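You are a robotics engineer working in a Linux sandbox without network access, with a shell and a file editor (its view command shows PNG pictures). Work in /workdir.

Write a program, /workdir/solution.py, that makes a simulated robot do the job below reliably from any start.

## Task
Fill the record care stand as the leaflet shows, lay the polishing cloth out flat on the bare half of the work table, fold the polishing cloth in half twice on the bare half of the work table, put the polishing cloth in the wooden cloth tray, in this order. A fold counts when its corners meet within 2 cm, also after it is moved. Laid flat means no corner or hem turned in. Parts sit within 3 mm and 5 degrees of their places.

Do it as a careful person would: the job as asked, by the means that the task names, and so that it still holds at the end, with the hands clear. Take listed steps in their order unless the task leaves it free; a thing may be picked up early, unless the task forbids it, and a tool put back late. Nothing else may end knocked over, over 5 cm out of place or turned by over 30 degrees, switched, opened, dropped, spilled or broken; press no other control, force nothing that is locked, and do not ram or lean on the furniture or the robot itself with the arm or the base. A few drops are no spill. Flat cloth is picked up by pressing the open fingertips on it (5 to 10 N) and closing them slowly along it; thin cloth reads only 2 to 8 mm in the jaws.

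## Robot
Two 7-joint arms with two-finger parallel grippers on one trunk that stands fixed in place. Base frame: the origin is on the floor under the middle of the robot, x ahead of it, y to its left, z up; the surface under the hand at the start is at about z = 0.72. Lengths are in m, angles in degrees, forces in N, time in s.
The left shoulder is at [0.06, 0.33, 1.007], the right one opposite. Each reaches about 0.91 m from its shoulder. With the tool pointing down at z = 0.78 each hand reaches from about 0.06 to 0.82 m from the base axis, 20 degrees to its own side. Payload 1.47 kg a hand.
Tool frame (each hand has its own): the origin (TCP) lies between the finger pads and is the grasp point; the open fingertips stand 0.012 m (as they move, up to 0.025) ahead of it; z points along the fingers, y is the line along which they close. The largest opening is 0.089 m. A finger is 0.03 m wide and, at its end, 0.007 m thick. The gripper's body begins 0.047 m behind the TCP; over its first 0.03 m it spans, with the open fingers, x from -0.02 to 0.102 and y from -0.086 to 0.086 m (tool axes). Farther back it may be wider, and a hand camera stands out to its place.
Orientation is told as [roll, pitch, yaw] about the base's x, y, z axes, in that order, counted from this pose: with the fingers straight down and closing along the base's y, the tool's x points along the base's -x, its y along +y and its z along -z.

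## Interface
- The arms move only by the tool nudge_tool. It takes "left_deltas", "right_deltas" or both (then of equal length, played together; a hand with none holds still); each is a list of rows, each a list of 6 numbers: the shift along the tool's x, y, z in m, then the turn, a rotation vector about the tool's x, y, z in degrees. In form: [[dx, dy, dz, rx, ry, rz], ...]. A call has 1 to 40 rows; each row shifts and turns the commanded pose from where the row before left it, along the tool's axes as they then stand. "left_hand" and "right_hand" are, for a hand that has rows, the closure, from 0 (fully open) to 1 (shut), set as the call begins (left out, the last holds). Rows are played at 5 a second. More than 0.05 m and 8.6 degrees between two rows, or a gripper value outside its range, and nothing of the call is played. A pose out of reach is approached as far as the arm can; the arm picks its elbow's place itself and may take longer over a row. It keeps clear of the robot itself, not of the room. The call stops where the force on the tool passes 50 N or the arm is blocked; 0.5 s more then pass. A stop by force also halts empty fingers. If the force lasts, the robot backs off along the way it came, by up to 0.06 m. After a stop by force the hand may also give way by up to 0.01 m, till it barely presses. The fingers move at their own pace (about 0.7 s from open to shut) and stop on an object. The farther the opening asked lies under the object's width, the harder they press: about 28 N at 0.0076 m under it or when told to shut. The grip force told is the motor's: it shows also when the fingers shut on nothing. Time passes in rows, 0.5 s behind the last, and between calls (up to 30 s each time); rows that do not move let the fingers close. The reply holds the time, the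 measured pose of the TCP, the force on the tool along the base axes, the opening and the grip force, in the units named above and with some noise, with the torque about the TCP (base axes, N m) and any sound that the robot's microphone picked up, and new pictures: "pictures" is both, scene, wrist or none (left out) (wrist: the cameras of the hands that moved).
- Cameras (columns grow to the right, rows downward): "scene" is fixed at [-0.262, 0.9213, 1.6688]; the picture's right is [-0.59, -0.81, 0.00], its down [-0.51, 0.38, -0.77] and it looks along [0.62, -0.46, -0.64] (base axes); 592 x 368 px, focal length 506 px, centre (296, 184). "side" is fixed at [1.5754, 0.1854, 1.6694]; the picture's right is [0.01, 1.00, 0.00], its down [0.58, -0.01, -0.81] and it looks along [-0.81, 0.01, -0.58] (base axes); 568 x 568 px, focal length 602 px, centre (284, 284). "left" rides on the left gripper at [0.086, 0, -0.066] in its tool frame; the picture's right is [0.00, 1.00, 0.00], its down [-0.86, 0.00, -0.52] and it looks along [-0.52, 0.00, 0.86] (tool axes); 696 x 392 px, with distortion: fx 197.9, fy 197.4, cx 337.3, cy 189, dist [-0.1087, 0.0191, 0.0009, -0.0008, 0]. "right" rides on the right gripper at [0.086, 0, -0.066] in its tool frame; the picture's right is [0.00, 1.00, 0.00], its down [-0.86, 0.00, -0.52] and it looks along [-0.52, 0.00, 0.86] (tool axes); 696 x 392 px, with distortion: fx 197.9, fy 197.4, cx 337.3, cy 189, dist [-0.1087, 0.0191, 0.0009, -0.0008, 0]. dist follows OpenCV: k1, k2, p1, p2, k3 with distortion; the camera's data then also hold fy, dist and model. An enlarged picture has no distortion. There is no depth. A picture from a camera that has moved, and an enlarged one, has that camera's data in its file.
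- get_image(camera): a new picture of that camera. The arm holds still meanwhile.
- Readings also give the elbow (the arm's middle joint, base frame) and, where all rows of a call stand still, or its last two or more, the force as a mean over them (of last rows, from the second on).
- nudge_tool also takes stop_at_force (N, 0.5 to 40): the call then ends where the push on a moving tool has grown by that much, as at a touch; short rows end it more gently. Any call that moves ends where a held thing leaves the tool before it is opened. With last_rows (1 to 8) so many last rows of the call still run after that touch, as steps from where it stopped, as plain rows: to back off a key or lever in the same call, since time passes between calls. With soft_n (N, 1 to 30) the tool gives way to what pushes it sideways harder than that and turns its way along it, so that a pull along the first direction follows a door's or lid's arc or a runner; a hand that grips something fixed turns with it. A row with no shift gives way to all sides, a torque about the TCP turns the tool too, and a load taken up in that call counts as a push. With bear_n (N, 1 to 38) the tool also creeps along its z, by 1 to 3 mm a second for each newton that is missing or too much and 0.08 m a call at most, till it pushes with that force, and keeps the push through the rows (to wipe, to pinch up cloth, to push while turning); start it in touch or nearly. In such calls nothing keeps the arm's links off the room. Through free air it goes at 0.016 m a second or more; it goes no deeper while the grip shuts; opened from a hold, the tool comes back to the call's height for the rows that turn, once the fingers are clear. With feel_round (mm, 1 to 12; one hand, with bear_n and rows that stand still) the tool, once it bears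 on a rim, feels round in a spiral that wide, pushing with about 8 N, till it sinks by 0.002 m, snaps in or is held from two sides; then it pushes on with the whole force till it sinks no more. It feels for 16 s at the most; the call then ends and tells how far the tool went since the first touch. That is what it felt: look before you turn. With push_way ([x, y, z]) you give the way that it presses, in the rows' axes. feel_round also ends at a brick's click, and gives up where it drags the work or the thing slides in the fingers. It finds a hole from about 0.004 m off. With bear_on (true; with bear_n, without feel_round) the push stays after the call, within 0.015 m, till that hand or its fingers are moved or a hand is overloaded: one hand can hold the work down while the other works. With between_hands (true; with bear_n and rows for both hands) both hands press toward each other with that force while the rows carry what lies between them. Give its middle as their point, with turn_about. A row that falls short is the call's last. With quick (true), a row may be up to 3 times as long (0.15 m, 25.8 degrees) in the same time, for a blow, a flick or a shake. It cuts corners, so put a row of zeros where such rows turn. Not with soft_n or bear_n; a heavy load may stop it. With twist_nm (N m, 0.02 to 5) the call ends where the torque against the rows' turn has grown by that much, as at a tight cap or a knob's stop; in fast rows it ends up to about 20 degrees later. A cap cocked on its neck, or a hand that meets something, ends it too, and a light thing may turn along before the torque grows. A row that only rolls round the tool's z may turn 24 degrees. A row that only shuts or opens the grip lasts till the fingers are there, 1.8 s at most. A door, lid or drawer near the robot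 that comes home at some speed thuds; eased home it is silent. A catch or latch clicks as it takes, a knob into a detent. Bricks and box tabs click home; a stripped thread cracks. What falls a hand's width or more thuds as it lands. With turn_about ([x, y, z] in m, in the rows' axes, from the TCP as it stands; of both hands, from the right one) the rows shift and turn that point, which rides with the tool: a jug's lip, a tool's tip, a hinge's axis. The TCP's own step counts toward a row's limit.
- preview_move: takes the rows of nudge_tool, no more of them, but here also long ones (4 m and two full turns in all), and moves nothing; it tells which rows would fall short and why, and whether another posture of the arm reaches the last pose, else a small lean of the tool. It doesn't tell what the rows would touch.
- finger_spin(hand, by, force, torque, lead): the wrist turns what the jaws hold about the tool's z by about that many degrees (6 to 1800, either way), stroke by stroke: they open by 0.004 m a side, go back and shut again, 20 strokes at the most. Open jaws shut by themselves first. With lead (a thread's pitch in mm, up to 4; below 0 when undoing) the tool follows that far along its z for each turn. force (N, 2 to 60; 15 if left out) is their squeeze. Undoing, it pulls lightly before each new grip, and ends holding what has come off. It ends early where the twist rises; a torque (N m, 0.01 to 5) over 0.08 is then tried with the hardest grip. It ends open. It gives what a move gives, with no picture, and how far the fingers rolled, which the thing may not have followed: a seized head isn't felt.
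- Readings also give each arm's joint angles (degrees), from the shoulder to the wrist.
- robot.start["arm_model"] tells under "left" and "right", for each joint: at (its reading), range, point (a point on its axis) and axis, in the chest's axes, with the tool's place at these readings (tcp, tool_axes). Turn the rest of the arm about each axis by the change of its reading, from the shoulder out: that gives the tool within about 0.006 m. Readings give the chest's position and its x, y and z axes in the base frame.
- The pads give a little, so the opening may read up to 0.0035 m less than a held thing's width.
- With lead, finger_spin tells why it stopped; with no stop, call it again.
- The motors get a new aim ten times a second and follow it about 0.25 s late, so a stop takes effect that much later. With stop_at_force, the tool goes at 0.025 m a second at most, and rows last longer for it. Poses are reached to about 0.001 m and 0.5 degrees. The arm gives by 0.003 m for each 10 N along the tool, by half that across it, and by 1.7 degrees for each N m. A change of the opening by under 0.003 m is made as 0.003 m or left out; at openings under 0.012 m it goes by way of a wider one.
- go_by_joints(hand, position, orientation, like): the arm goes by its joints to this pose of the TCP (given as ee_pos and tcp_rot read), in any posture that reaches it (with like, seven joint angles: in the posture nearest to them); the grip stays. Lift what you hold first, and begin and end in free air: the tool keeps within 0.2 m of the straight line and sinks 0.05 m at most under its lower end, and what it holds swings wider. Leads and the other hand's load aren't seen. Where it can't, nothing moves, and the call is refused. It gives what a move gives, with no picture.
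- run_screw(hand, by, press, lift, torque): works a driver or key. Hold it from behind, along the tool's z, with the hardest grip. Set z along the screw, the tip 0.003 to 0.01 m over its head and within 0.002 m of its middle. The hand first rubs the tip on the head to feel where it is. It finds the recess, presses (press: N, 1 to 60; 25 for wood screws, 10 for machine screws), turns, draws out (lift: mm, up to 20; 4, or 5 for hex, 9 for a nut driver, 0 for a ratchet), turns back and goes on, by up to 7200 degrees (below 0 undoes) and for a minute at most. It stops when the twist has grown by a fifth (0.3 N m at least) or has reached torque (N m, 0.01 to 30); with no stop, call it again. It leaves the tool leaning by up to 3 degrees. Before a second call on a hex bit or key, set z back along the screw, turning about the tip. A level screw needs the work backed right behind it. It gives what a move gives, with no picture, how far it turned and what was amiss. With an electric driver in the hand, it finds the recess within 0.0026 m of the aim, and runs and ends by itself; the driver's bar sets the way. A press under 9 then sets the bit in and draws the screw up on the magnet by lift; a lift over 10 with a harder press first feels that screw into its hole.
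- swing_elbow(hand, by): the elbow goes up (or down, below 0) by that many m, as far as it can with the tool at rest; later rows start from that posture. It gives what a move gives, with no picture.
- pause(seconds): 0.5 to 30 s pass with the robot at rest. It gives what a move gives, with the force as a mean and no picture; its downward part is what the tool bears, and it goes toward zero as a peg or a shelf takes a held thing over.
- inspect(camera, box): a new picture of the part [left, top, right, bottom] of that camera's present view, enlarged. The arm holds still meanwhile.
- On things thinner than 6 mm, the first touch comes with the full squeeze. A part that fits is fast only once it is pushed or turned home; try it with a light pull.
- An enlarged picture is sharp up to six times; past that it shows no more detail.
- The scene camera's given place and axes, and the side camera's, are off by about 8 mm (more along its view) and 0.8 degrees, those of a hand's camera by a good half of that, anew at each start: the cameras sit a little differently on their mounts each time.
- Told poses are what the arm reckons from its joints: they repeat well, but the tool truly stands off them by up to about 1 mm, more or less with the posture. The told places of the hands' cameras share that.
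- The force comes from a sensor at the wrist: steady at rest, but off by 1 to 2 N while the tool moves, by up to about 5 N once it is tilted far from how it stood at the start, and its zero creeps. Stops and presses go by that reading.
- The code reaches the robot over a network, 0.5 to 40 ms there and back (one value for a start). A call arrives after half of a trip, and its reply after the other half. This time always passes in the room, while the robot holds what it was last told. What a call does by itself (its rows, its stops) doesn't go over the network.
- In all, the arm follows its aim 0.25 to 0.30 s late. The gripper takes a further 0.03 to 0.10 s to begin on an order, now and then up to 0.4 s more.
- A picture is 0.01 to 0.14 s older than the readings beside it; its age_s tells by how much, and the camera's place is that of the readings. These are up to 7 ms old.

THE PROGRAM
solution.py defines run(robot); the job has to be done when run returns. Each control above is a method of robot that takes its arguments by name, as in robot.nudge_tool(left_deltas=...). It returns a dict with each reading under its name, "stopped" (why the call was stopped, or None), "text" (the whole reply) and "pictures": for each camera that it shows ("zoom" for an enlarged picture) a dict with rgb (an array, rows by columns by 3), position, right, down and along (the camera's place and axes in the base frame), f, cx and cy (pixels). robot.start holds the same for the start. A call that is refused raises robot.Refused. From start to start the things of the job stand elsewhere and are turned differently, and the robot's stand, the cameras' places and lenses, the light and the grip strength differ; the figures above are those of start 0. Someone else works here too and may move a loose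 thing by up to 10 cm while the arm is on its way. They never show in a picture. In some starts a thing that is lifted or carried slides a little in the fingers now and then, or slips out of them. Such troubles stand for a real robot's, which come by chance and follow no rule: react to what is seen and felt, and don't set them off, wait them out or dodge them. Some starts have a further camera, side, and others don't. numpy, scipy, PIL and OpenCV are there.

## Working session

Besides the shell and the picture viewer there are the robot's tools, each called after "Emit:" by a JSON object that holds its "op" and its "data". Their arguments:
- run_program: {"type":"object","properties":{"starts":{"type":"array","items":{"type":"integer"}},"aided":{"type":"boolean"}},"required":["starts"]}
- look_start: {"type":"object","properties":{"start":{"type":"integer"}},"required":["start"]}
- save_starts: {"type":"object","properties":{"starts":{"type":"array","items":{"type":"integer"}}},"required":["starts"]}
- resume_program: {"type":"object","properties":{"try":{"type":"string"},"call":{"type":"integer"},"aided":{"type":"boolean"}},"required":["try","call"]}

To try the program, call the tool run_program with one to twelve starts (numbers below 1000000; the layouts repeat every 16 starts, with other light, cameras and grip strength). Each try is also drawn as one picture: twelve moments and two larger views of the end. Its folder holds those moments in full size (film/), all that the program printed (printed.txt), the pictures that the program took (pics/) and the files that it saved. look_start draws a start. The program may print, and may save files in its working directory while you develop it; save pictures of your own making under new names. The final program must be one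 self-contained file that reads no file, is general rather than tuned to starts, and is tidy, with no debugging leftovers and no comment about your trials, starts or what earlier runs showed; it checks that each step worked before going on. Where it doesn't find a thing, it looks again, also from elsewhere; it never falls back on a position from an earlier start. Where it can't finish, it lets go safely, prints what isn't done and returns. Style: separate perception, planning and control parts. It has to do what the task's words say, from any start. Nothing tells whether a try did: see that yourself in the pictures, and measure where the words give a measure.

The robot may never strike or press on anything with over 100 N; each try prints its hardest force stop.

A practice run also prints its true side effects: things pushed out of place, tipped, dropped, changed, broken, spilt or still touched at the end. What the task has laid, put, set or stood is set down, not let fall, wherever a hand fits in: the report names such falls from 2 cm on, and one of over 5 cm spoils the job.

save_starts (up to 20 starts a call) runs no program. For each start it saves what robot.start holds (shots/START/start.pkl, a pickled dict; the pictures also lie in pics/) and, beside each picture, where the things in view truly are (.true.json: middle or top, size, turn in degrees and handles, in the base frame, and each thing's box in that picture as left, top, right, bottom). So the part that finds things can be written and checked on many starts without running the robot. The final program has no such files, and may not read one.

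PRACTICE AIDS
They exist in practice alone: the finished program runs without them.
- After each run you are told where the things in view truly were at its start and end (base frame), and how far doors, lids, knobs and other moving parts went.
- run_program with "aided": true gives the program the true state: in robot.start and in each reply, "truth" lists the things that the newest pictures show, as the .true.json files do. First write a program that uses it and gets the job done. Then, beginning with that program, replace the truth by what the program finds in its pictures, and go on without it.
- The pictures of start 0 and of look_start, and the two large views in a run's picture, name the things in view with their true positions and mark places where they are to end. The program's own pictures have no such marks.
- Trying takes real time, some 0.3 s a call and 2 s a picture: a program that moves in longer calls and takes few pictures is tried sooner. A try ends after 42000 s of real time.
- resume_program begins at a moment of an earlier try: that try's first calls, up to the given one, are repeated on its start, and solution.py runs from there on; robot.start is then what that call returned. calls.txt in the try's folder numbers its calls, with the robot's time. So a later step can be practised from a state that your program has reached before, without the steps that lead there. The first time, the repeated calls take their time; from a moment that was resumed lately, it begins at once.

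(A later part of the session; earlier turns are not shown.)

```bash
cd /workdir; cat mock.py; cat oc.py; cat sq.py pick.py al.py
```

```text
# dry run of the cloth moves against a kinematic mock
from oc import *
class Fake:
    def __init__(s):
        s.P={k:Pose(v.at,v.axes) for k,v in RESTING.items()}; s.g={'left':.08,'right':.08}; s.t=0; s.worst={}; s.tag=''; s.start={**s.read(),'pictures':{}}
    def read(s):
        d={'stopped':None,'time':s.t}
        for k,p in s.P.items():
            d.update({k+'_ee_pos':p.at,k+'_tcp_rot':Rotation.from_matrix(p.axes@FINGERS_DOWN).as_euler('xyz',degrees=True),k+'_finger_gap':max(s.g[k],.0025),k+'_grip_force':5,k+'_wrist_force':[0,0,20],k+'_wrist_torque':[0,0,0]})
        return d
    def nudge_tool(s,**a):
        n=len(a.get('left_deltas') or a.get('right_deltas')); s.t+=n*.2+.5; assert 1<=n<=40
        for i in range(n):
            for k in s.P:
                if k+'_hand' in a: s.g[k]=(1-a[k+'_hand'])*WIDEST_GAP
                if k+'_deltas' in a:
                    r=np.array(a[k+'_deltas'][i]); assert np.linalg.norm(r[:3])<=.05 and np.linalg.norm(r[3:])<=8.6,(r,s.tag)
                    p=s.P[k]=s.P[k].carrying(Pose(r[:3],turned(np.radians(r[3:])))); w=s.worst.setdefault(s.tag,[0,999,0,0,9])
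                    w[:4]=max(w[0],stretch(k,p)),min(w[1],wrist_turn(k,p)),max(w[2],wrist_turn(k,p)),max(w[3],np.degrees(np.arccos(-p.axes[2,2]-1e-9)))
            w[4]=min(w[4],Body(hand_shape(s.g['right']),s.P['right'].at,s.P['right'].axes).distance(s.P['left'].world(hand_shape(s.g['left']).skin(.02))).min()) if np.linalg.norm(s.P['left'].at-s.P['right'].at)<.35 else w[4]
        return s.read()
def make(edge,y):
    f=Fake(); rig=Rig(f); rig.look=lambda *a:None
    b=Bench(rig,Body(BOARD,[edge+.195,y,.72],np.eye(3))); b.frame=Pose([edge,y-.33,.72]); b.tray=Body(TRAY,b.frame.world([.13,-.36,0]),np.eye(3))
    c=ClothWork(rig,b); b.bear=lambda sides,force:rig.hold(sides,2); c.report=c.peek=c.note=lambda *a:None; return f,b,c
Outline.disagreement=lambda *a:0
Outline.later_length=lambda *a:0
if __name__=='__main__':
    O={k:load('082',*k) for k in [(18,178),(29,175)]}; O.update({k:load('083',*k) for k in [(13,18),(13,34),(13,50),(3,56),(3,153),(18,104),(18,123)]})
    for lay in [(.47,.48),(.47,.38),(.32,.38),(.32,.53)]:
        f,b,c=make(*lay); seq=[]
        def obs(looks=(0,),middle=BENCH_MIDDLE):
            for l in looks: b.view(l,middle)
            return O[seq.pop(0)]
        c.observe=obs; sq=fit_oblong(O[18,178],SIZES[0]); print(lay)
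        def go(tag,fn):
            f.tag=tag; t=f.t
            try: fn()
            except Setback as e: print('  SETBACK',e); b.withdraw()
            w=f.worst[tag]; t=f.t-t; t0=f.t; f.tag=tag+'L'; b.view(0,BENCH_MIDDLE); w2=f.worst[f.tag]
            print('  %-8s %3.0fs stretch %.3f turn %3.0f..%3.0f lean %2.0f room %3.0f | look %2.0fs room %3.0f'%(tag,t,*w[:4],w[4]*1000,f.t-t0,w2[4]*1000))
        seq[:]=[(13,18),(13,34),(13,50)]; go('spread',lambda:c.spread(O[13,18])); print(seq)
        go('loosen',lambda:c.loosen(O[3,153]))
        for k in [(3,56),(18,123),(18,104),(13,50)]:
            h=hem_pinches(b.frame,O[k])
            if h: go('near%d'%k[1],lambda:c.lay_by_near_hem(*h))
            else: go('bring%d'%k[1],lambda:c.bring_near(O[k],open_sides(O[k])[0]))
        for i,sd in enumerate(open_sides(O[18,123])): go('bringS%d'%i,lambda:c.bring_near(O[18,123],sd))
        go('smooth',lambda:c.smooth(O[18,178],sq))
        go('over',lambda:c.turn_over(*hem_pinches(b.frame,O[18,178])))
        go('fold1',lambda:c.fold_first(O[18,178],sq))
        go('shift',lambda:c.shift(Pose([.08,0,0]),Pose([HALF+.018,-.04,0],about_up(-90))))
        go('fold2',lambda:c.fold_second(O[18,178],Pose([HALF+.018,-.04,0],about_up(-90))))
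        go('settle',lambda:c.settle(O[18,178],Pose([.088,-.095,0])))
        go('shift2',lambda:c.shift(Pose([.13,-.04,0]),b.tray_lane().carrying(Pose([-(TRAY_ROOM+HALF)/2-.04,0,0]))))
        go('away',lambda:c.put_away(O[18,178],b.tray_lane().carrying(Pose([-(TRAY_ROOM+HALF)/2-.04,0,0]))))
# offline outlines: states(run) -> list of (start, call, kind, Outline, true corners, open)
from lib import *
def bench_of(s):
    d=pickle.load(open('cache/bench%d.pkl'%s,'rb')); return Pose(d[2],d[3])
def load(run,s,n):
    v,T=loadview(f'runs/{run}_start{s}/v{n:03d}.pkl'); fr=bench_of(s); o=Outline([v],fr,BENCH_MIDDLE+UP*0.0015); o.view=v
    c=T['polishing cloth']; o.true=fr.local(np.array(c['own_corners'])); o.open=c['lies_open']; o.frame=fr; o.name=f'{s}:{n}'; return o
def listing(run,kind):
    import re
    return [(int(re.search(r'start(\d+)',f).group(1)),int(re.search(r'/s(\d+)_',f).group(1))) for f in sorted(glob.glob(f'runs/{run}_start*/s*_{kind}.png'))]
def pic(o,dots=(),lines=(),k=0.55,text=''):
    im=o.plan.of(o.view,o.view.rgb)[...,::-1].astype(np.uint8)[::-1,::-1].copy(); n=len(im)-1
    U=lambda p:tuple(n-int(round(x)) for x in ((np.asarray(p)-o.middle-o.plan.cells[0,0])/o.plan.step)[1::-1])
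    for p in dots: cv2.drawMarker(im,U(p),(255,255,0),cv2.MARKER_CROSS,11,2)
    for a,b in lines: cv2.line(im,U(a),U(b),(0,0,255),3)
    for i,p in enumerate(o.true): cv2.circle(im,U(p),4,(255,0,0),2)
    im=cv2.resize(im[170:-180,120:-120],None,fx=k,fy=k,interpolation=cv2.INTER_AREA); cv2.putText(im,o.name+' '+text,(3,11),0,.4,(255,255,255),1); return im
import sys,glob,re
# sq.py RUN -> one line per run: sequence of steps with true open fraction
for d in sorted(glob.glob('runs/'+sys.argv[1]+'*')):
    L=open(d+'/log.txt').read().split('\n'); out=[]; on=False; n=0; seen=False
    for l in L:
        m=re.search(r' #(\d+)',l)
        if m: n=int(m.group(1))
        if 'NOTE' in l: seen=True; f='f0'
        if 'SEEN' in l: on=True; seen=True; f=re.search(r'SEEN (f\d)',l).group(1)
        if not on: continue
        if 'TRUE' in l and seen:
            seen=False; o=float(re.search(r'open ([\d.]+)',l).group(1)); out.append('[%d:%d%s]'%(n,round(o*100),'' if f=='f0' else ' '+f+' m'+re.search(r'MEET (\d+)',l).group(1)))
        m=re.search(r' > (\w+)',l)
        if m: out.append({'draw_out':'out','take_by':'out','spread_by':'spr','lay_by_near_hem':'NEAR','lay_by_far_hem':'FAR','comb_near_hem':'comb','press_corner':'prs','pull_in':'pull','bring_near':'turn','fold_first':'F1','fold_second':'F2'}.get(m.group(1),m.group(1)))
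        if 'SETBACK' in l: out.append('!'+('nothing' if "don't hold" in l else 'slip' if 'left the tool' in l else 'short' if 'short' in l else l.split(None,4)[-1][:28]))
        if 'done real' in l: out.append(l.split('done')[1])
    print(d[5:],' '.join(out))
import glob,cv2,numpy as np,sys
# pick.py RUN scale cols start:call ... -> v/a.png
run,k,cols=sys.argv[1],float(sys.argv[2]),int(sys.argv[3]); ims=[]
for a in sys.argv[4:]:
    s,cs=a.split(':')
    for c in cs.split(','):
        for f in sorted(glob.glob(f'runs/{run}_start{s}/s{c}_*.png')):
            i=cv2.imread(f); i=cv2.resize(i,(int(461*k),int(351*k)),interpolation=cv2.INTER_AREA); cv2.putText(i,s+f.split('/')[-1][:-4],(3,12),0,.4,(255,255,255),1); ims.append(i)
ims+=[0*ims[0]]*(-len(ims)%cols)
cv2.imwrite('v/a.png',np.vstack([np.hstack(ims[i:i+cols]) for i in range(0,len(ims),cols)]))
import glob,cv2,numpy as np,sys
# al.py RUN scale cols [pattern] -> all s*.png of the run
run,k,cols=sys.argv[1],float(sys.argv[2]),int(sys.argv[3]); pat=sys.argv[4:] or ['']; ims=[]
for d in sorted(glob.glob(f'runs/{run}_start*'),key=lambda d:int(d.split('start')[1])):
  for f in sorted(glob.glob(d+'/s[0-9]*.png')):
    if not any(p in f.split('/')[-1] for p in pat): continue
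    i=cv2.imread(f); i=cv2.resize(i,(int(461*k),int((351 if 'state' in f or 'kite' in f else 300)*k)),interpolation=cv2.INTER_AREA)
    i=np.vstack([i,np.zeros((int(351*k)-len(i),i.shape[1],3),np.uint8)]); cv2.putText(i,d.split('start')[1]+f.split('/')[-1][:-4],(3,12),0,.4,(255,255,255),1); ims.append(i)
ims+=[0*ims[0]]*(-len(ims)%cols)
cv2.imwrite('v/a.png',np.vstack([np.hstack(ims[i:i+cols]) for i in range(0,len(ims),cols)]))
```

```bash
cd /workdir && sed -n 262,330p src/i_cloth.py; python sq.py 087; python sq.py 083
```

```text
    def find_cloth(self):
        """The cloth's outline, on the bare strip or in the tray, from one place after another."""
        middles = [BENCH_MIDDLE, at_height(self.bench.tray_lane().at, TRAY_FLOOR)]
        for look in range(len(BENCH_LOOKS)):
            for middle in middles[::-1] if self.is_put else middles:
                outline = self.observe((look,), middle)
                if outline.area > 0.005:
                    return outline
        raise Unfinished("the polishing cloth isn't to be seen")

    def carry_both(self, track, span, speed, stance=None, step=0.0):
        """Leads both hands along a track, so far apart along the bench's y, and the right one higher by step."""
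        self.bench.carry({"left": np.array(track) + [0, span / 2, 0], "right": np.array(track) + [0, -span / 2, step]},
                         speed, stance)

    def span(self):
        return apart(self.bench.tip("left"), self.bench.tip("right"))

    def midway(self):
        return (self.bench.tip("left") + self.bench.tip("right")) / 2

    # ---- laying flat ----

    def take_by(self, grips, clear, force=PINCH_FORCE):
        """Pinches the cloth with the right hand at one of the grips: the first in reach, or a later one after a setback."""
        bench = self.bench
        choices = ((grip_pose("right", bench.frame.carrying(grip), opening, bench.obstacles()), opening) for grip, opening in grips)
        choices = list(itertools.islice((choice for choice in choices if choice[0]), self.setbacks + 1))
        if not choices:
            self.tangles += 1
            raise Setback("the cloth is out of reach")
        bench.rest("left")
        bench.pinch({"right": choices[-1][0]}, choices[-1][1], clear, force=force)
        self.peek('first')

    def trail(self, track):
        """Lifts what the right hand holds till it hangs free, and lays it out toward the tray in a long shape."""
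        self.bench.carry({"right": [self.bench.tip("right") + UP * 0.08, [0.14, 0.06, 0.40], [0.14, 0.08, 0.40], [0.14, 0.02, 0.34], *track]}, 0.17)

    def lay_out(self):
        """Lays what the right hand holds on the strip, so that its lowest point, which is a corner, lies at the left."""
        self.trail([[0.15, -0.11, 0.1], [0.15, -0.17, 0.012]])
        self.bench.let_go(["right"])
        self.tail = LEFTWARD

    def loosen(self, outline):
        """Lifts the top layer by its middle, so that folds fall open, and lays the cloth out again."""
        self.take_by([(middle_grip(outline, self.bench.tray_lane()), CREASE_OPENING)], 0.02, 6)
        self.lay_out()
        self.tangles = 0

    def stretch(self, stance=None):
        """Draws the hands apart till the cloth between them is taut. Returns the span at which they can carry it."""
        middle = self.midway()
        self.bench.lead({side: [middle + sign * 0.17 * LEFTWARD] for side, sign in SIDES.items()}, 0.05, stance, rest=0, stop_at_force=2.5)
        self.bench.check_hold()
        return self.span() - 0.006

    def spread_by(self, grip):
        """Takes a grip with the left hand, stretches the cloth between both hands and combs it over the table's edge.
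        The right hand keeps hold."""
        bench = self.bench
        pose = grip_pose("left", bench.frame.carrying(grip), CREASE_OPENING, bench.obstacles())
        if pose is None:
            raise Setback("the cloth is out of reach")
        bench.pinch({"left": pose}, CREASE_OPENING, 0.006, force=8)
        self.peek('second')
        span = self.span() - 0.005
        bench.carry({side: [at_height(bench.tip(side), 0.1), [0.1, sign * span / 2, 0.33]] for side, sign in SIDES.items()},
087_start1 [17:21] out [33:42] spr [55:82] [59:83] NEAR [91:89] turn [99:67] turn [107:15] out !the cloth is out of reach [117:16] out !nothing [139:15] out !nothing [162:15] out !nothing [185:15] out !nothing [206:15] out !nothing [227:15]  real 3752
087_start13 [17:21] out [33:39] spr [55:71] [59:71] NEAR [92:90] turn [100:67] pull [108:71] NEAR [139:99] turn [147:72] out [163:40] spr [182:40] [186:41] out [206:30] spr [229:45] [233:45]  real 4546
087_start18 [17:21] out !nothing [36:22] out [52:33] spr [74:38] [78:40] out [98:35] spr [122:66] [126:67] NEAR [158:97] smooth [178:100] F1 [197:52 f1 m317] shift [205:51 f1 m314] F2 !slip [237:48 f1 m313] turn [245:48]  real 4553
087_start25 [17:21] out [33:39] spr [52:82] [56:82] NEAR [88:89] smooth [108:96] turn [116:69] out [134:82] spr [155:38] [159:38] pull [167:37] out !nothing [190:37] out [210:31] spr [232:29] spr [250:41]  real 4604
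087_start27 [17:21] out [35:34] spr [58:47] spr !short [89:37] turn !short [96:37] turn !short [103:37] turn !short [110:37] [119:37] turn !short [126:37] turn !short [133:37] turn !short [140:37] [149:37] turn !short [156:37] turn !short [163:37] [172:37] turn !short [179:37] [188:37] turn !short [195:37] turn !short [202:37] turn !short [209:37] [218:37] turn !short [225:37]  real 2847
087_start29 [17:21] out [32:35] spr [56:78] [60:78] NEAR [89:99] smooth [110:100] F1 [130:52 f1 m321] shift [138:52 f1 m319] F2 !slip [168:47 f1 m311] turn [176:47] NEAR  real 3868
087_start3 [17:21] out !nothing [39:22] out [58:29] spr [83:52] spr [103:38] out [121:35] spr [143:27] [147:27] out [164:30] spr [187:43] spr [213:82]  real 5159
087_start30 [17:21] out [35:40] spr [57:44] [61:45] turn [69:45] pull [77:46] out [95:46] spr [120:25] spr [142:41] pull [150:44] turn [158:42] NEAR  real 3494
087_start32 [17:21] out [36:37] spr [58:67] [62:67] NEAR [94:98] F1 [113:51 f1 m316] shift [121:51 f1 m313] F2 !slip [151:47 f1 m305] turn [159:47] NEAR [191:99] F1 [209:51 f1 m319] shift !slip [221:51 f1 m317] turn [229:50]  real 4506
087_start4 [17:21] out [40:20] out [56:22] lay_out [62:22] out [80:46] spr [99:80] [103:81] pull [112:77] NEAR [146:96] turn [155:72] turn [164:66] pull [173:75] turn [181:80] turn [189:78]  real 3438
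087_start5 [17:21] out [35:47] spr [57:84] [61:84] NEAR [93:90] smooth [112:90] turn [120:70] turn [128:69] NEAR [160:98] turn [168:82] turn [176:75] turn [184:71] out [202:34] spr [227:62] [231:63]  real 4445
087_start7 [17:21] out [33:32] spr [59:44] [63:44] turn [71:50] out !slip [93:50] NEAR [127:30] out [145:36] spr [163:57] [167:57] NEAR [200:97] smooth [220:99]  real 4017
083_start1 [18:21] out [34:40] spr !nothing [51:24] out [69:25] spr [89:31] [94:31] out [114:36] spr [132:49] spr [150:48] spr [168:36] [173:37] out [194:35] spr [212:41] spr !short [219:43]  real 4937
083_start13 [18:21] out [34:42] spr [50:53] spr !slip [59:52] out [79:39] spr [97:48] spr [114:54] spr [130:35] [135:38] out [155:31] spr [174:63] [179:63] NEAR [210:98] pull [220:98]  real 4338
083_start18 [18:21] out [35:40] spr [53:47] spr !nothing [71:46] out [88:30] spr [104:57] spr [123:71] spr [139:60] [144:64] out [165:37] spr [181:38] spr [197:64] spr [214:45] [219:48]  real 4961
083_start25 [18:21] out [35:36] spr [53:57] [58:57] NEAR [89:96] pull [99:96] smooth [120:100] F1 [140:51 f1 m317] shift [149:51 f1 m313] F2 [180:30 f2 m107] pull [190:31] out [211:23]  real 3919
083_start29 [18:21] out [34:37] spr [52:72] [57:72] NEAR [88:98] F1 [107:52 f1 m317] shift [116:50 f1 m314] F2 [146:31 f2 m115] pull [156:31] out [174:31] spr [190:68] spr !stopped in row 22 (left hand [206:34]  real 4021
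083_start3 [18:21] out [37:34] spr [56:84] [61:85] NEAR [93:100] F1 [114:52 f1 m316] shift [123:52 f1 m314] F2 [153:27 f2 m23] out [175:21]  real 3416
083_start30 [18:21] out [35:42] spr [53:79] [58:80] NEAR [90:99] F1 [109:50 f1 m318] shift [118:49 f1 m316] F2 [148:27 f2 m26] out [169:18]  real 3316
083_start32 [18:21] out [35:34] spr [51:70] [56:70] NEAR [88:97] pull [97:95] smooth [117:100] F1 [136:50 f1 m312] shift [145:51 f1 m309] F2 [179:26 f2 m11] shift [189:26 f2 m11] put_away [206:26 f2 m11]  real 3698
```

```bash
cd /workdir && python pick.py 087 0.85 4 '1:033' '13:033' '25:033' '29:032' '32:036' '4:080' '5:035' '18:098' '27:035' '30:035' '7:033' '3:058'
```

```text
(no output)
```

View /workdir/v/a.png

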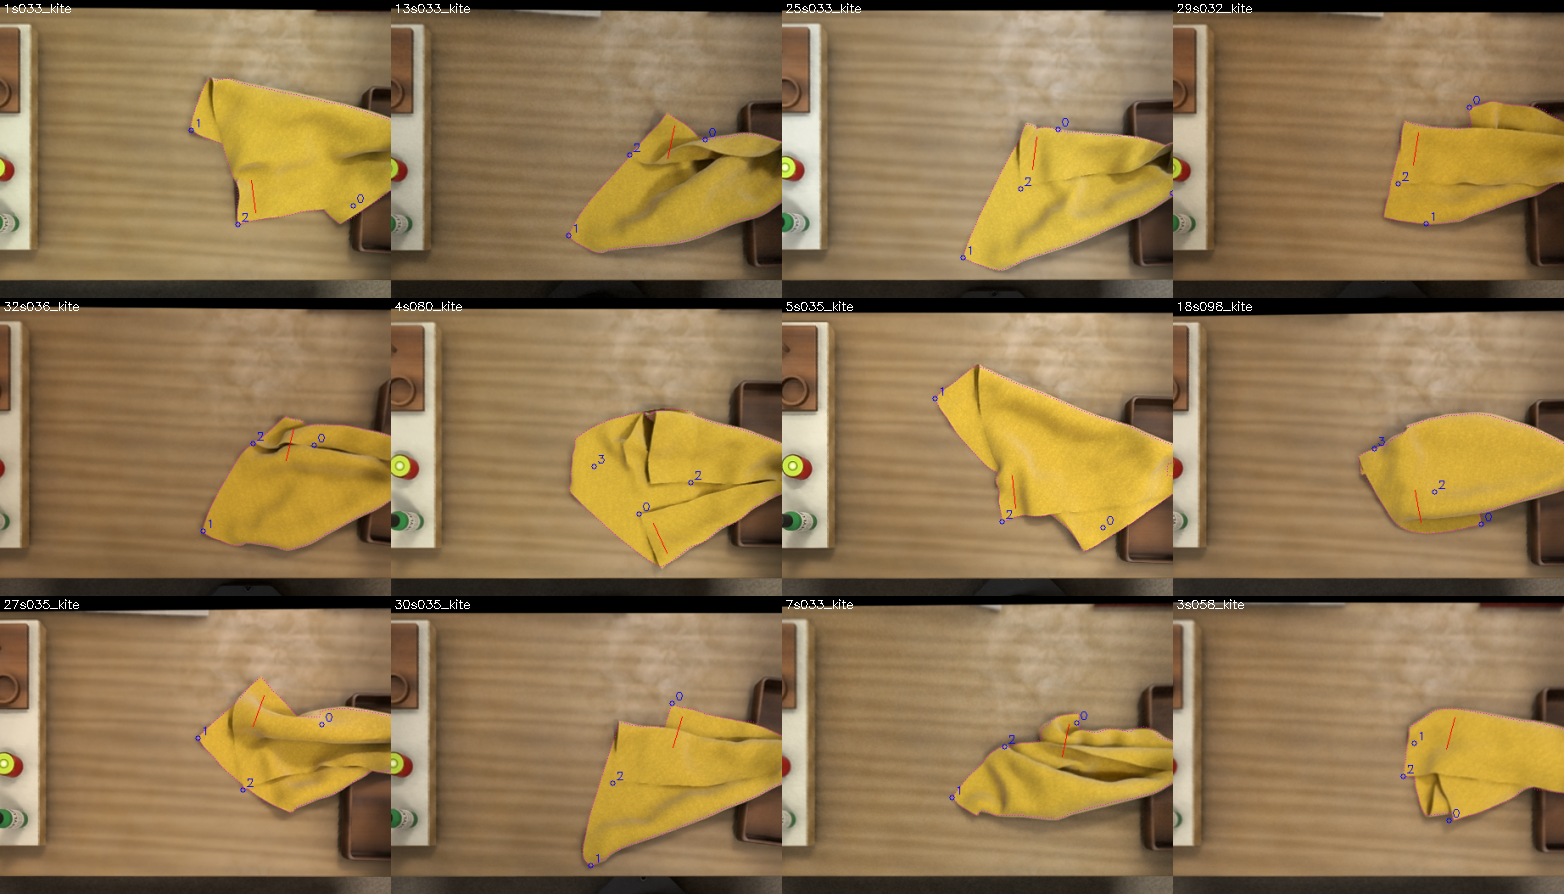

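```bash
cd /workdir && grep -h -B3 -A1 "left the tool\|left hand" runs/087_start{18,29,32,7}/log.txt | cut -c1-230 | head -50; which gcc cc g++ clang tcc; python -c "import numba" 
```

```text
121.9 #67 nudge 4  l [564.  -46.  765.7] [ 1.8 -0.1 91.9] gap 2.0 g28 F[ 0.1  0.6 -0.1] 
121.9   GAPS second [(2.0, 28), (2.0, 18)] 
125.7 #68 nudge 16  l [ 521.8  170.6 1074.2] [ 0.2  0.  89.8] gap 2.0 g28 F[ 0.3  0.1 -0.2] r [ 520.6   -4.6 1073.1] [ -0.2   0.1 -14.2] gap 2.0 g18 F[-0.1 -0.2  0.1] 
127.5 #69 nudge 11 {'stop_at_force': 2.5} l [ 521.2  190.1 1073.5] [ 0.2  0.  89.8] gap 2.0 g28 F[ 0.6 -1.9 -0.3] r [ 520.5  -22.5 1073.4] [ -0.1   0.1 -14.1] gap 2.0 g19 F[-0.1  1.9  0. ] STOP stopped in row 4 (left hand): the fo
133.1 #70 nudge 25  l [720.3 185.1 759.6] [ 0.   0.2 89.8] gap 2.0 g28 F[ 0.  -0.4  0.1] r [718.1 -23.1 759.7] [  3.   -4.1 -14.2] gap 2.0 g18 F[-0.1  0.3  0. ] 
--
431.8 #228 look left
431.8   TRUE [[313, 34, 1], [44, 31, 1], [43, 32, 2], [300, 37, 1]] open 0.43 top 35 sides [ 13. 269.   2. 257.] MEET 270
433.9 #229 nudge 4 {'left_hand': 0.1, 'bear_n': 10} l [598.2  92.3 737. ] [ -0.3  -0.1 -87.5] gap 81.2 g4 F[-0.4  0.5  9.7] 
435.3 #230 nudge 5  l [594.9  93.4 760.1] [ -0.5   0.  -87.5] gap 80.0 g0 F[ 0.7  0.1 -0.3] r [600.7 -26.2 756.5] [-0.2 -0.6 92.3] gap 4.0 g4 F[0.2 0.2 0. ] STOP stopped in row 5 (left hand): the held thing left the tool; 
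435.3 < SETBACK fold_second stopped in row 5 (left hand): the held thing left the tool; the commanded pose is now the measured one
436.3 #231 nudge 2  l [594.7  93.4 755.8] [ -0.1   0.2 -87.5] gap 79.6 g0 F[ 0.6  0.1 -0.1] r [600.7 -26.3 756.5] [ 0.1  0.  92.3] gap 4.0 g5 F[0.2 0.  0. ] 
--
 89.7 #49 nudge 4  l [505.3 -21.4 766.1] [ 0.6  0.  80.9] gap 2.0 g28 F[-0.1  0.   0. ] 
 89.7   GAPS second [(2.0, 28), (2.4, 7)] 
 93.5 #50 nudge 16  l [ 417.7  166.1 1073.2] [-0.2  0.1 89.8] gap 2.0 g28 F[-0.1 -0.2  0. ] r [ 419.8  -74.4 1074.6] [ -0.1   0.  -44. ] gap 2.4 g7 F[0.  0.4 0.1] 
 95.2 #51 nudge 7 {'stop_at_force': 2.5} l [ 418.2  181.  1074. ] [-0.3  0.2 89.9] gap 2.0 g28 F[ 0.  -0.9  0.1] r [ 419.8  -90.6 1073.9] [  0.    0.1 -44.1] gap 2.4 g7 F[0.1 1.4 0. ] STOP stopped in row 4 (left hand): the force o
100.8 #52 nudge 25  l [619.1 178.7 758.6] [ 0.2 -0.1 89.8] gap 2.0 g28 F[-0.2 -0.1 -0.2] r [618.6 -87.4 759.7] [ -0.1   0.  -44.1] gap 2.4 g8 F[0.1 0.5 0.2] 
--
292.8 #159 look left
292.8   TRUE [[50, 30, 4], [291, 15, 3], [306, 35, 1], [52, 31, 4]] open 0.41 top 37 sides [  2. 241.  26. 254.] MEET 256
295.6 #160 nudge 4 {'left_hand': 0.1, 'bear_n': 10} l [497.6  53.3 736.8] [  0.1   0.1 -87.5] gap 81.3 g4 F[ 0.1 -0.7  9.4] 
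296.8 #161 nudge 5  l [492.2  56.7 761.2] [ -0.3   0.2 -87.6] gap 79.6 g0 F[ 0.1 -0.2  0. ] r [499.2 -64.2 757.3] [-0.8 -0.5 92.6] gap 2.4 g28 F[ 0.2 -0.3  0.4] STOP stopped in row 5 (left hand): the held thing left the tool; 
296.8 < SETBACK fold_second stopped in row 5 (left hand): the held thing left the tool; the commanded pose is now the measured one
297.8 #162 nudge 2  l [491.7  56.7 755.9] [  0.   -0.2 -87.5] gap 79.6 g0 F[ 0.2  0.  -0.2] r [499.5 -64.3 756.6] [ 0.   0.2 92.6] gap 2.4 g28 F[ 0.2 -0.2  0.3] 
--
358.5 #186 nudge 4  l [414.6 178.4 768.7] [ 0.6  0.2 82.8] gap 3.6 g6 F[ 0.3 -0.2 -0.3] r [385.7 -50.1 768. ] [ 0.5 -0.1 82.8] gap 3.2 g28 F[ 0.4 -0.4  0. ] 
358.5   GAPS hem [(3.6, 6), (3.2, 28)] 
362.1 #187 nudge 15  l [600.3 159.8 993.9] [ 0.2 -0.2 89.8] gap 3.6 g6 F[ 0.3 -0.2 -0.3] r [598.8 -67.4 994.7] [-0.1  0.2 89.9] gap 3.2 g28 F[ 0.5 -0.4  0.2] 
363.6 #188 nudge 8 {'stop_at_force': 2.5} l [601.1 172.  993.7] [ 0.2 -0.2 89.9] gap 3.6 g5 F[ 0.2 -0.2 -0.1] r [599.1 -78.8 994.8] [-0.1  0.3 89.8] gap 3.2 g28 F[ 0.3 -0.4  0.6] STOP stopped in row 4 (left hand): the force on the
365.4 #189 nudge 6  l [634.2 167.3 994.7] [-0.1  0.2 89.8] gap 3.6 g6 F[ 0.4 -0.2  0.3] r [633.9 -77.2 994.2] [-0.1 -0.3 89.8] gap 3.2 g28 F[ 0.6 -0.4  0. ] 
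--
 95.6 #51 nudge 4  l [559.8  46.3 765.9] [ 0.   0.6 77.5] gap 2.7 g4 F[-0.4  0.1 -0.9] 
 95.6   GAPS second [(2.7, 4), (1.5, 27)] 
 99.6 #52 nudge 17  l [ 469.8  265.8 1076.3] [ 0.3 -0.4 89.9] gap 2.7 g4 F[-0.3  0.6 -0.7] r [ 470.8   93.2 1075. ] [ -0.3   0.2 -40. ] gap 1.5 g27 F[ 0.2 -0.2  0. ] 
101.8 #53 nudge 11 {'stop_at_force': 2.5} l [ 470.2  298.1 1075.9] [ 0.3 -0.3 89.9] gap 2.7 g4 F[-0.1  0.  -0.9] r [ 470.6   62.4 1075.1] [ -0.1   0.2 -40. ] gap 1.5 g26 F[0.1 0.1 0.8] STOP stopped in row 6 (left hand): the force 
107.4 #54 nudge 25  l [671.6 293.9 760.9] [-0.3  0.1 89.8] gap 2.7 g4 F[-0.1 -0.1 -0.5] r [669.2  65.6 759.7] [  4.1  -1.5 -40. ] gap 1.5 g28 F[0.2 0.  0.2] 
--
270.1 #142 look left
270.1   TRUE [[54, 31, 11], [301, 37, 2], [314, 32, 1], [45, 26, 5]] open 0.42 top 34 sides [ 12. 247.  14. 269.] MEET 269
272.7 #143 nudge 4 {'left_hand': 0.1, 'bear_n': 10} l [549.9 190.6 737. ] [ -0.2  -0.5 -87. ] gap 81.6 g5 F[-1.6  2.  11. ] 
274.0 #144 nudge 5  l [543.3 190.6 761.8] [  0.    0.  -87.6] gap 80.1 g0 F[-0.3  0.4 -0.6] r [551.7  73.6 756.8] [ 0.3 -0.5 92.3] gap 3.6 g9 F[-0.2 -0.1  0.1] STOP stopped in row 5 (left hand): the held thing left the tool; 
274.0 < SETBACK fold_second stopped in row 5 (left hand): the held thing left the tool; the commanded pose is now the measured one
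274.9 #145 nudge 2  l [543.4 190.7 755.6] [ -0.1   0.  -87.6] gap 80.1 g0 F[-0.2  0.5 -0.6] r [551.5  73.5 756.9] [-0.1 -0.2 92.3] gap 3.6 g8 F[-0.1 -0.2 -0.2] 
--
423.0 #212 nudge 6  l [465.3 178.8 739.6] [  -0.1    0.  -179.2] gap 80.1 g0 F[-0.2  0.3 -1. ] 
424.2 #213 nudge 2 {'bear_n': 5} l [465.8 177.2 737.8] [  -0.1    0.  -179.3] gap 78.3 g4 F[-1.4  0.1  7.2] 
428.0 #214 nudge 16 {'bear_n': 5} l [545.6 139.5 738.1] [ 0.   0.2 90.5] gap 77.7 g2 F[-1.8  0.6  4.8] 
429.0 #215 nudge 4  l [545.  141.  768.3] [ 0.   0.2 89.9] gap 80.1 g0 F[ 0.2  0.5 -0.8] STOP stopped in row 3 (left hand): the held thing left the tool; 
429.0 < SETBACK shift stopped in row 3 (left hand): the held thing left the tool; the commanded pose is now the measured onewhich: no gcc in (/usr/local/sbin:/usr/local/bin:/usr/sbin:/usr/bin:/sbin:/bin)
which: no cc in (/usr/local/sbin:/usr/local/bin:/usr/sbin:/usr/bin:/sbin:/bin)
which: no g++ in (/usr/local/sbin:/usr/local/bin:/usr/sbin:/usr/bin:/sbin:/bin)
which: no clang in (/usr/local/sbin:/usr/local/bin:/usr/sbin:/usr/bin:/sbin:/bin)
which: no tcc in (/usr/local/sbin:/usr/local/bin:/usr/sbin:/usr/bin:/sbin:/bin)
Traceback (most recent call last):
  File "<string>", line 1, in <module>
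    import numba
ModuleNotFoundError: No module named 'numba'
```

```bash
cd /workdir && for r in 083 086 087; do for d in runs/${r}_start*; do echo -n "${d#runs/} "; grep -h "GAPS first\|GAPS second\|NOTE\|TRUE\|SETBACK" $d/log.txt | awk '/GAPS first/{s=$0; sub(/.*\), \(/,"",s); gsub(/[\]\) ]/,"",s); printf "| F%s ", s} /GAPS second/{s=$0; sub(/.*\[\(/,"",s); sub(/\).*/,"",s); gsub(/ /,"",s); printf "S%s ", s} /NOTE/{n=1} /TRUE/{if(n){match($0,/open [0-9.]+/); printf "(%s) ", substr($0,RSTART+5,4)}; n=0} /SETBACK/{printf "! "}'; echo; done; done
```

```text
083_start1 (0.4 ) S85.3GAPSsecond[1.2,2.0] ! (0.25) S163.2GAPSsecond[2.0,2.4] (0.31) (0.36) S240.0GAPSsecond[10.8,3.6] (0.49) S273.8GAPSsecond[2.4,3.6] (0.48) S308.5GAPSsecond[2.4,3.6] (0.36) (0.35) S386.5GAPSsecond[3.6,2.4] (0.41) ! 
083_start13 (0.42) S76.6GAPSsecond[2.1,1.2] (0.53) ! (0.39) S170.8GAPSsecond[2.3,2.1] (0.48) S204.4GAPSsecond[2.3,2.1] (0.54) S237.0GAPSsecond[2.1,2.1] (0.35) (0.31) S312.7GAPSsecond[3.9,2.3] (0.63) 
083_start18 (0.4 ) S87.3GAPSsecond[2.0,2.0] (0.47) ! (0.3 ) S189.4GAPSsecond[2.8,2.0] (0.57) S226.1GAPSsecond[2.4,2.4] (0.71) S261.3GAPSsecond[2.8,2.4] (0.6 ) (0.37) S344.7GAPSsecond[3.2,2.4] (0.38) S378.3GAPSsecond[2.0,2.4] (0.64) S411.8GAPSsecond[2.0,2.4] (0.45) 
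083_start25 (0.36) S82.9GAPSsecond[2.0,1.5] (0.57) (0.23) 
083_start29 (0.37) S85.8GAPSsecond[2.0,2.0] (0.72) (0.31) S352.8GAPSsecond[2.4,2.4] (0.68) S391.8GAPSsecond[2.4,2.4] ! 
083_start3 (0.34) S84.2GAPSsecond[1.3,1.6] (0.84) (0.21) 
083_start30 (0.42) S83.6GAPSsecond[2.1,2.1] (0.79) (0.18) 
083_start32 (0.34) S82.7GAPSsecond[3.3,2.4] (0.7 ) 
086_start1 | F2.0,28 (0.26) S1.6,28 (0.39) S0.8,28 (0.47) S2.0,3 (0.47) ! | F1.6,28 (0.35) S2.0,28 (0.71) ! 
086_start13 | F2.3,4 (0.32) S2.1,24 (0.48) S2.1,24 (0.62) S1.6,23 (0.3 ) | F2.1,23 (0.52) S2.1,24 (0.83) 
086_start18 | F1.6,28 (0.44) S2.8,28 (0.59) S2.0,28 (0.41) S2.0,28 (0.24) | F1.6,28 (0.45) S2.8,28 (0.45) 
086_start25 | F1.5,22 (0.4 ) S7.7,18 (0.8 ) | F2.0,23 (0.33) S3.3,6 (0.35) 
086_start27 | F1.6,28 (0.35) S2.9,9 (0.53) S1.9,28 (0.65) S1.9,28 (0.25) | F1.6,27 (0.43) S1.9,28 (0.76) S1.9,28 (0.38) 
086_start29 | F1.5,28 (0.4 ) S2.0,28 (0.35) S2.0,28 (0.54) S1.5,28 (0.29) | F2.0,28 (0.5 ) S2.4,28 (0.59) S2.0,28 (0.41) 
086_start3 ! ! | F10.9,27 (0.36) S1.9,24 (0.42) S1.9,28 (0.44) S1.9,27 (0.28) ! 
086_start30 ! ! | F2.5,5 (0.23) ! | F2.1,26 (0.29) S2.5,27 (0.33) S2.5,27 (0.32) S2.1,28 (0.22) 
086_start32 | F1.5,27 (0.43) S2.1,27 (0.81) 
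086_start4 | F0.7,28 | F1.5,28 (0.26) S1.9,28 (0.55) ! ! | F1.9,28 (0.33) S8.1,23 (0.64) S1.9,28 
086_start5 | F1.5,28 (0.37) S3.7,28 (0.41) S1.9,28 (0.6 ) S4.0,27 (0.32) | F1.9,28 (0.55) S1.9,28 (0.58) S1.9,28 (0.77) S1.9,28 (0.54) 
086_start7 | F2.0,28 (0.45) S2.0,28 (0.55) 
087_start1 | F2.8,7 (0.42) S2.4,28 (0.82) ! ! ! ! ! ! 
087_start13 | F2.1,4 (0.39) S2.3,24 (0.71) | F2.1,4 (0.4 ) S2.3,24 (0.4 ) | F2.1,24 (0.3 ) S2.1,24 (0.45) 
087_start18 ! | F2.0,18 (0.33) S2.0,28 (0.38) | F1.2,28 (0.35) S2.0,28 (0.66) ! 
087_start25 | F1.5,22 (0.39) S2.0,22 (0.82) | F1.5,1 (0.82) S2.0,22 (0.38) ! | F2.0,22 (0.31) S2.4,22 (0.29) S11.2,19 
087_start27 | F1.9,28 (0.34) S2.4,28 (0.47) S1.6,28 ! ! ! ! ! ! ! ! ! ! ! ! ! ! 
087_start29 | F2.4,8 (0.35) S2.0,28 (0.78) ! 
087_start3 ! | F1.9,28 (0.29) S2.9,28 (0.52) S1.9,28 | F1.9,28 (0.35) S2.6,28 (0.27) | F1.9,9 (0.3 ) S1.9,27 (0.43) S1.9,28 
087_start30 | F2.1,5 (0.4 ) S2.9,27 (0.44) | F0.8,0 (0.46) S2.1,27 (0.25) S2.1,26 
087_start32 | F1.5,26 (0.37) S2.7,4 (0.67) ! ! 
087_start4 | F1.1,0 | F3.3,28 (0.22) | F1.9,4 (0.46) S1.9,28 (0.8 ) 
087_start5 | F1.5,28 (0.47) S1.9,28 (0.84) | F2.5,4 (0.34) S1.9,28 (0.62) 
087_start7 | F9.9,26 (0.32) S3.3,3 (0.44) ! | F11.2,27 (0.36) S10.3,28 (0.57) 
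```

```bash
cd /workdir && python pick.py 087 0.57 6 '27:035,058' '30:035,057' '7:033,059' '3:058,083' '18:052,074' '13:163,182' '25:134,155' '3:121,143' '30:095,120' '13:206,229' '3:164,187' '25:210,232' '5:202,227' '18:098,122' '7:145,163'
```

```text
(no output)
```

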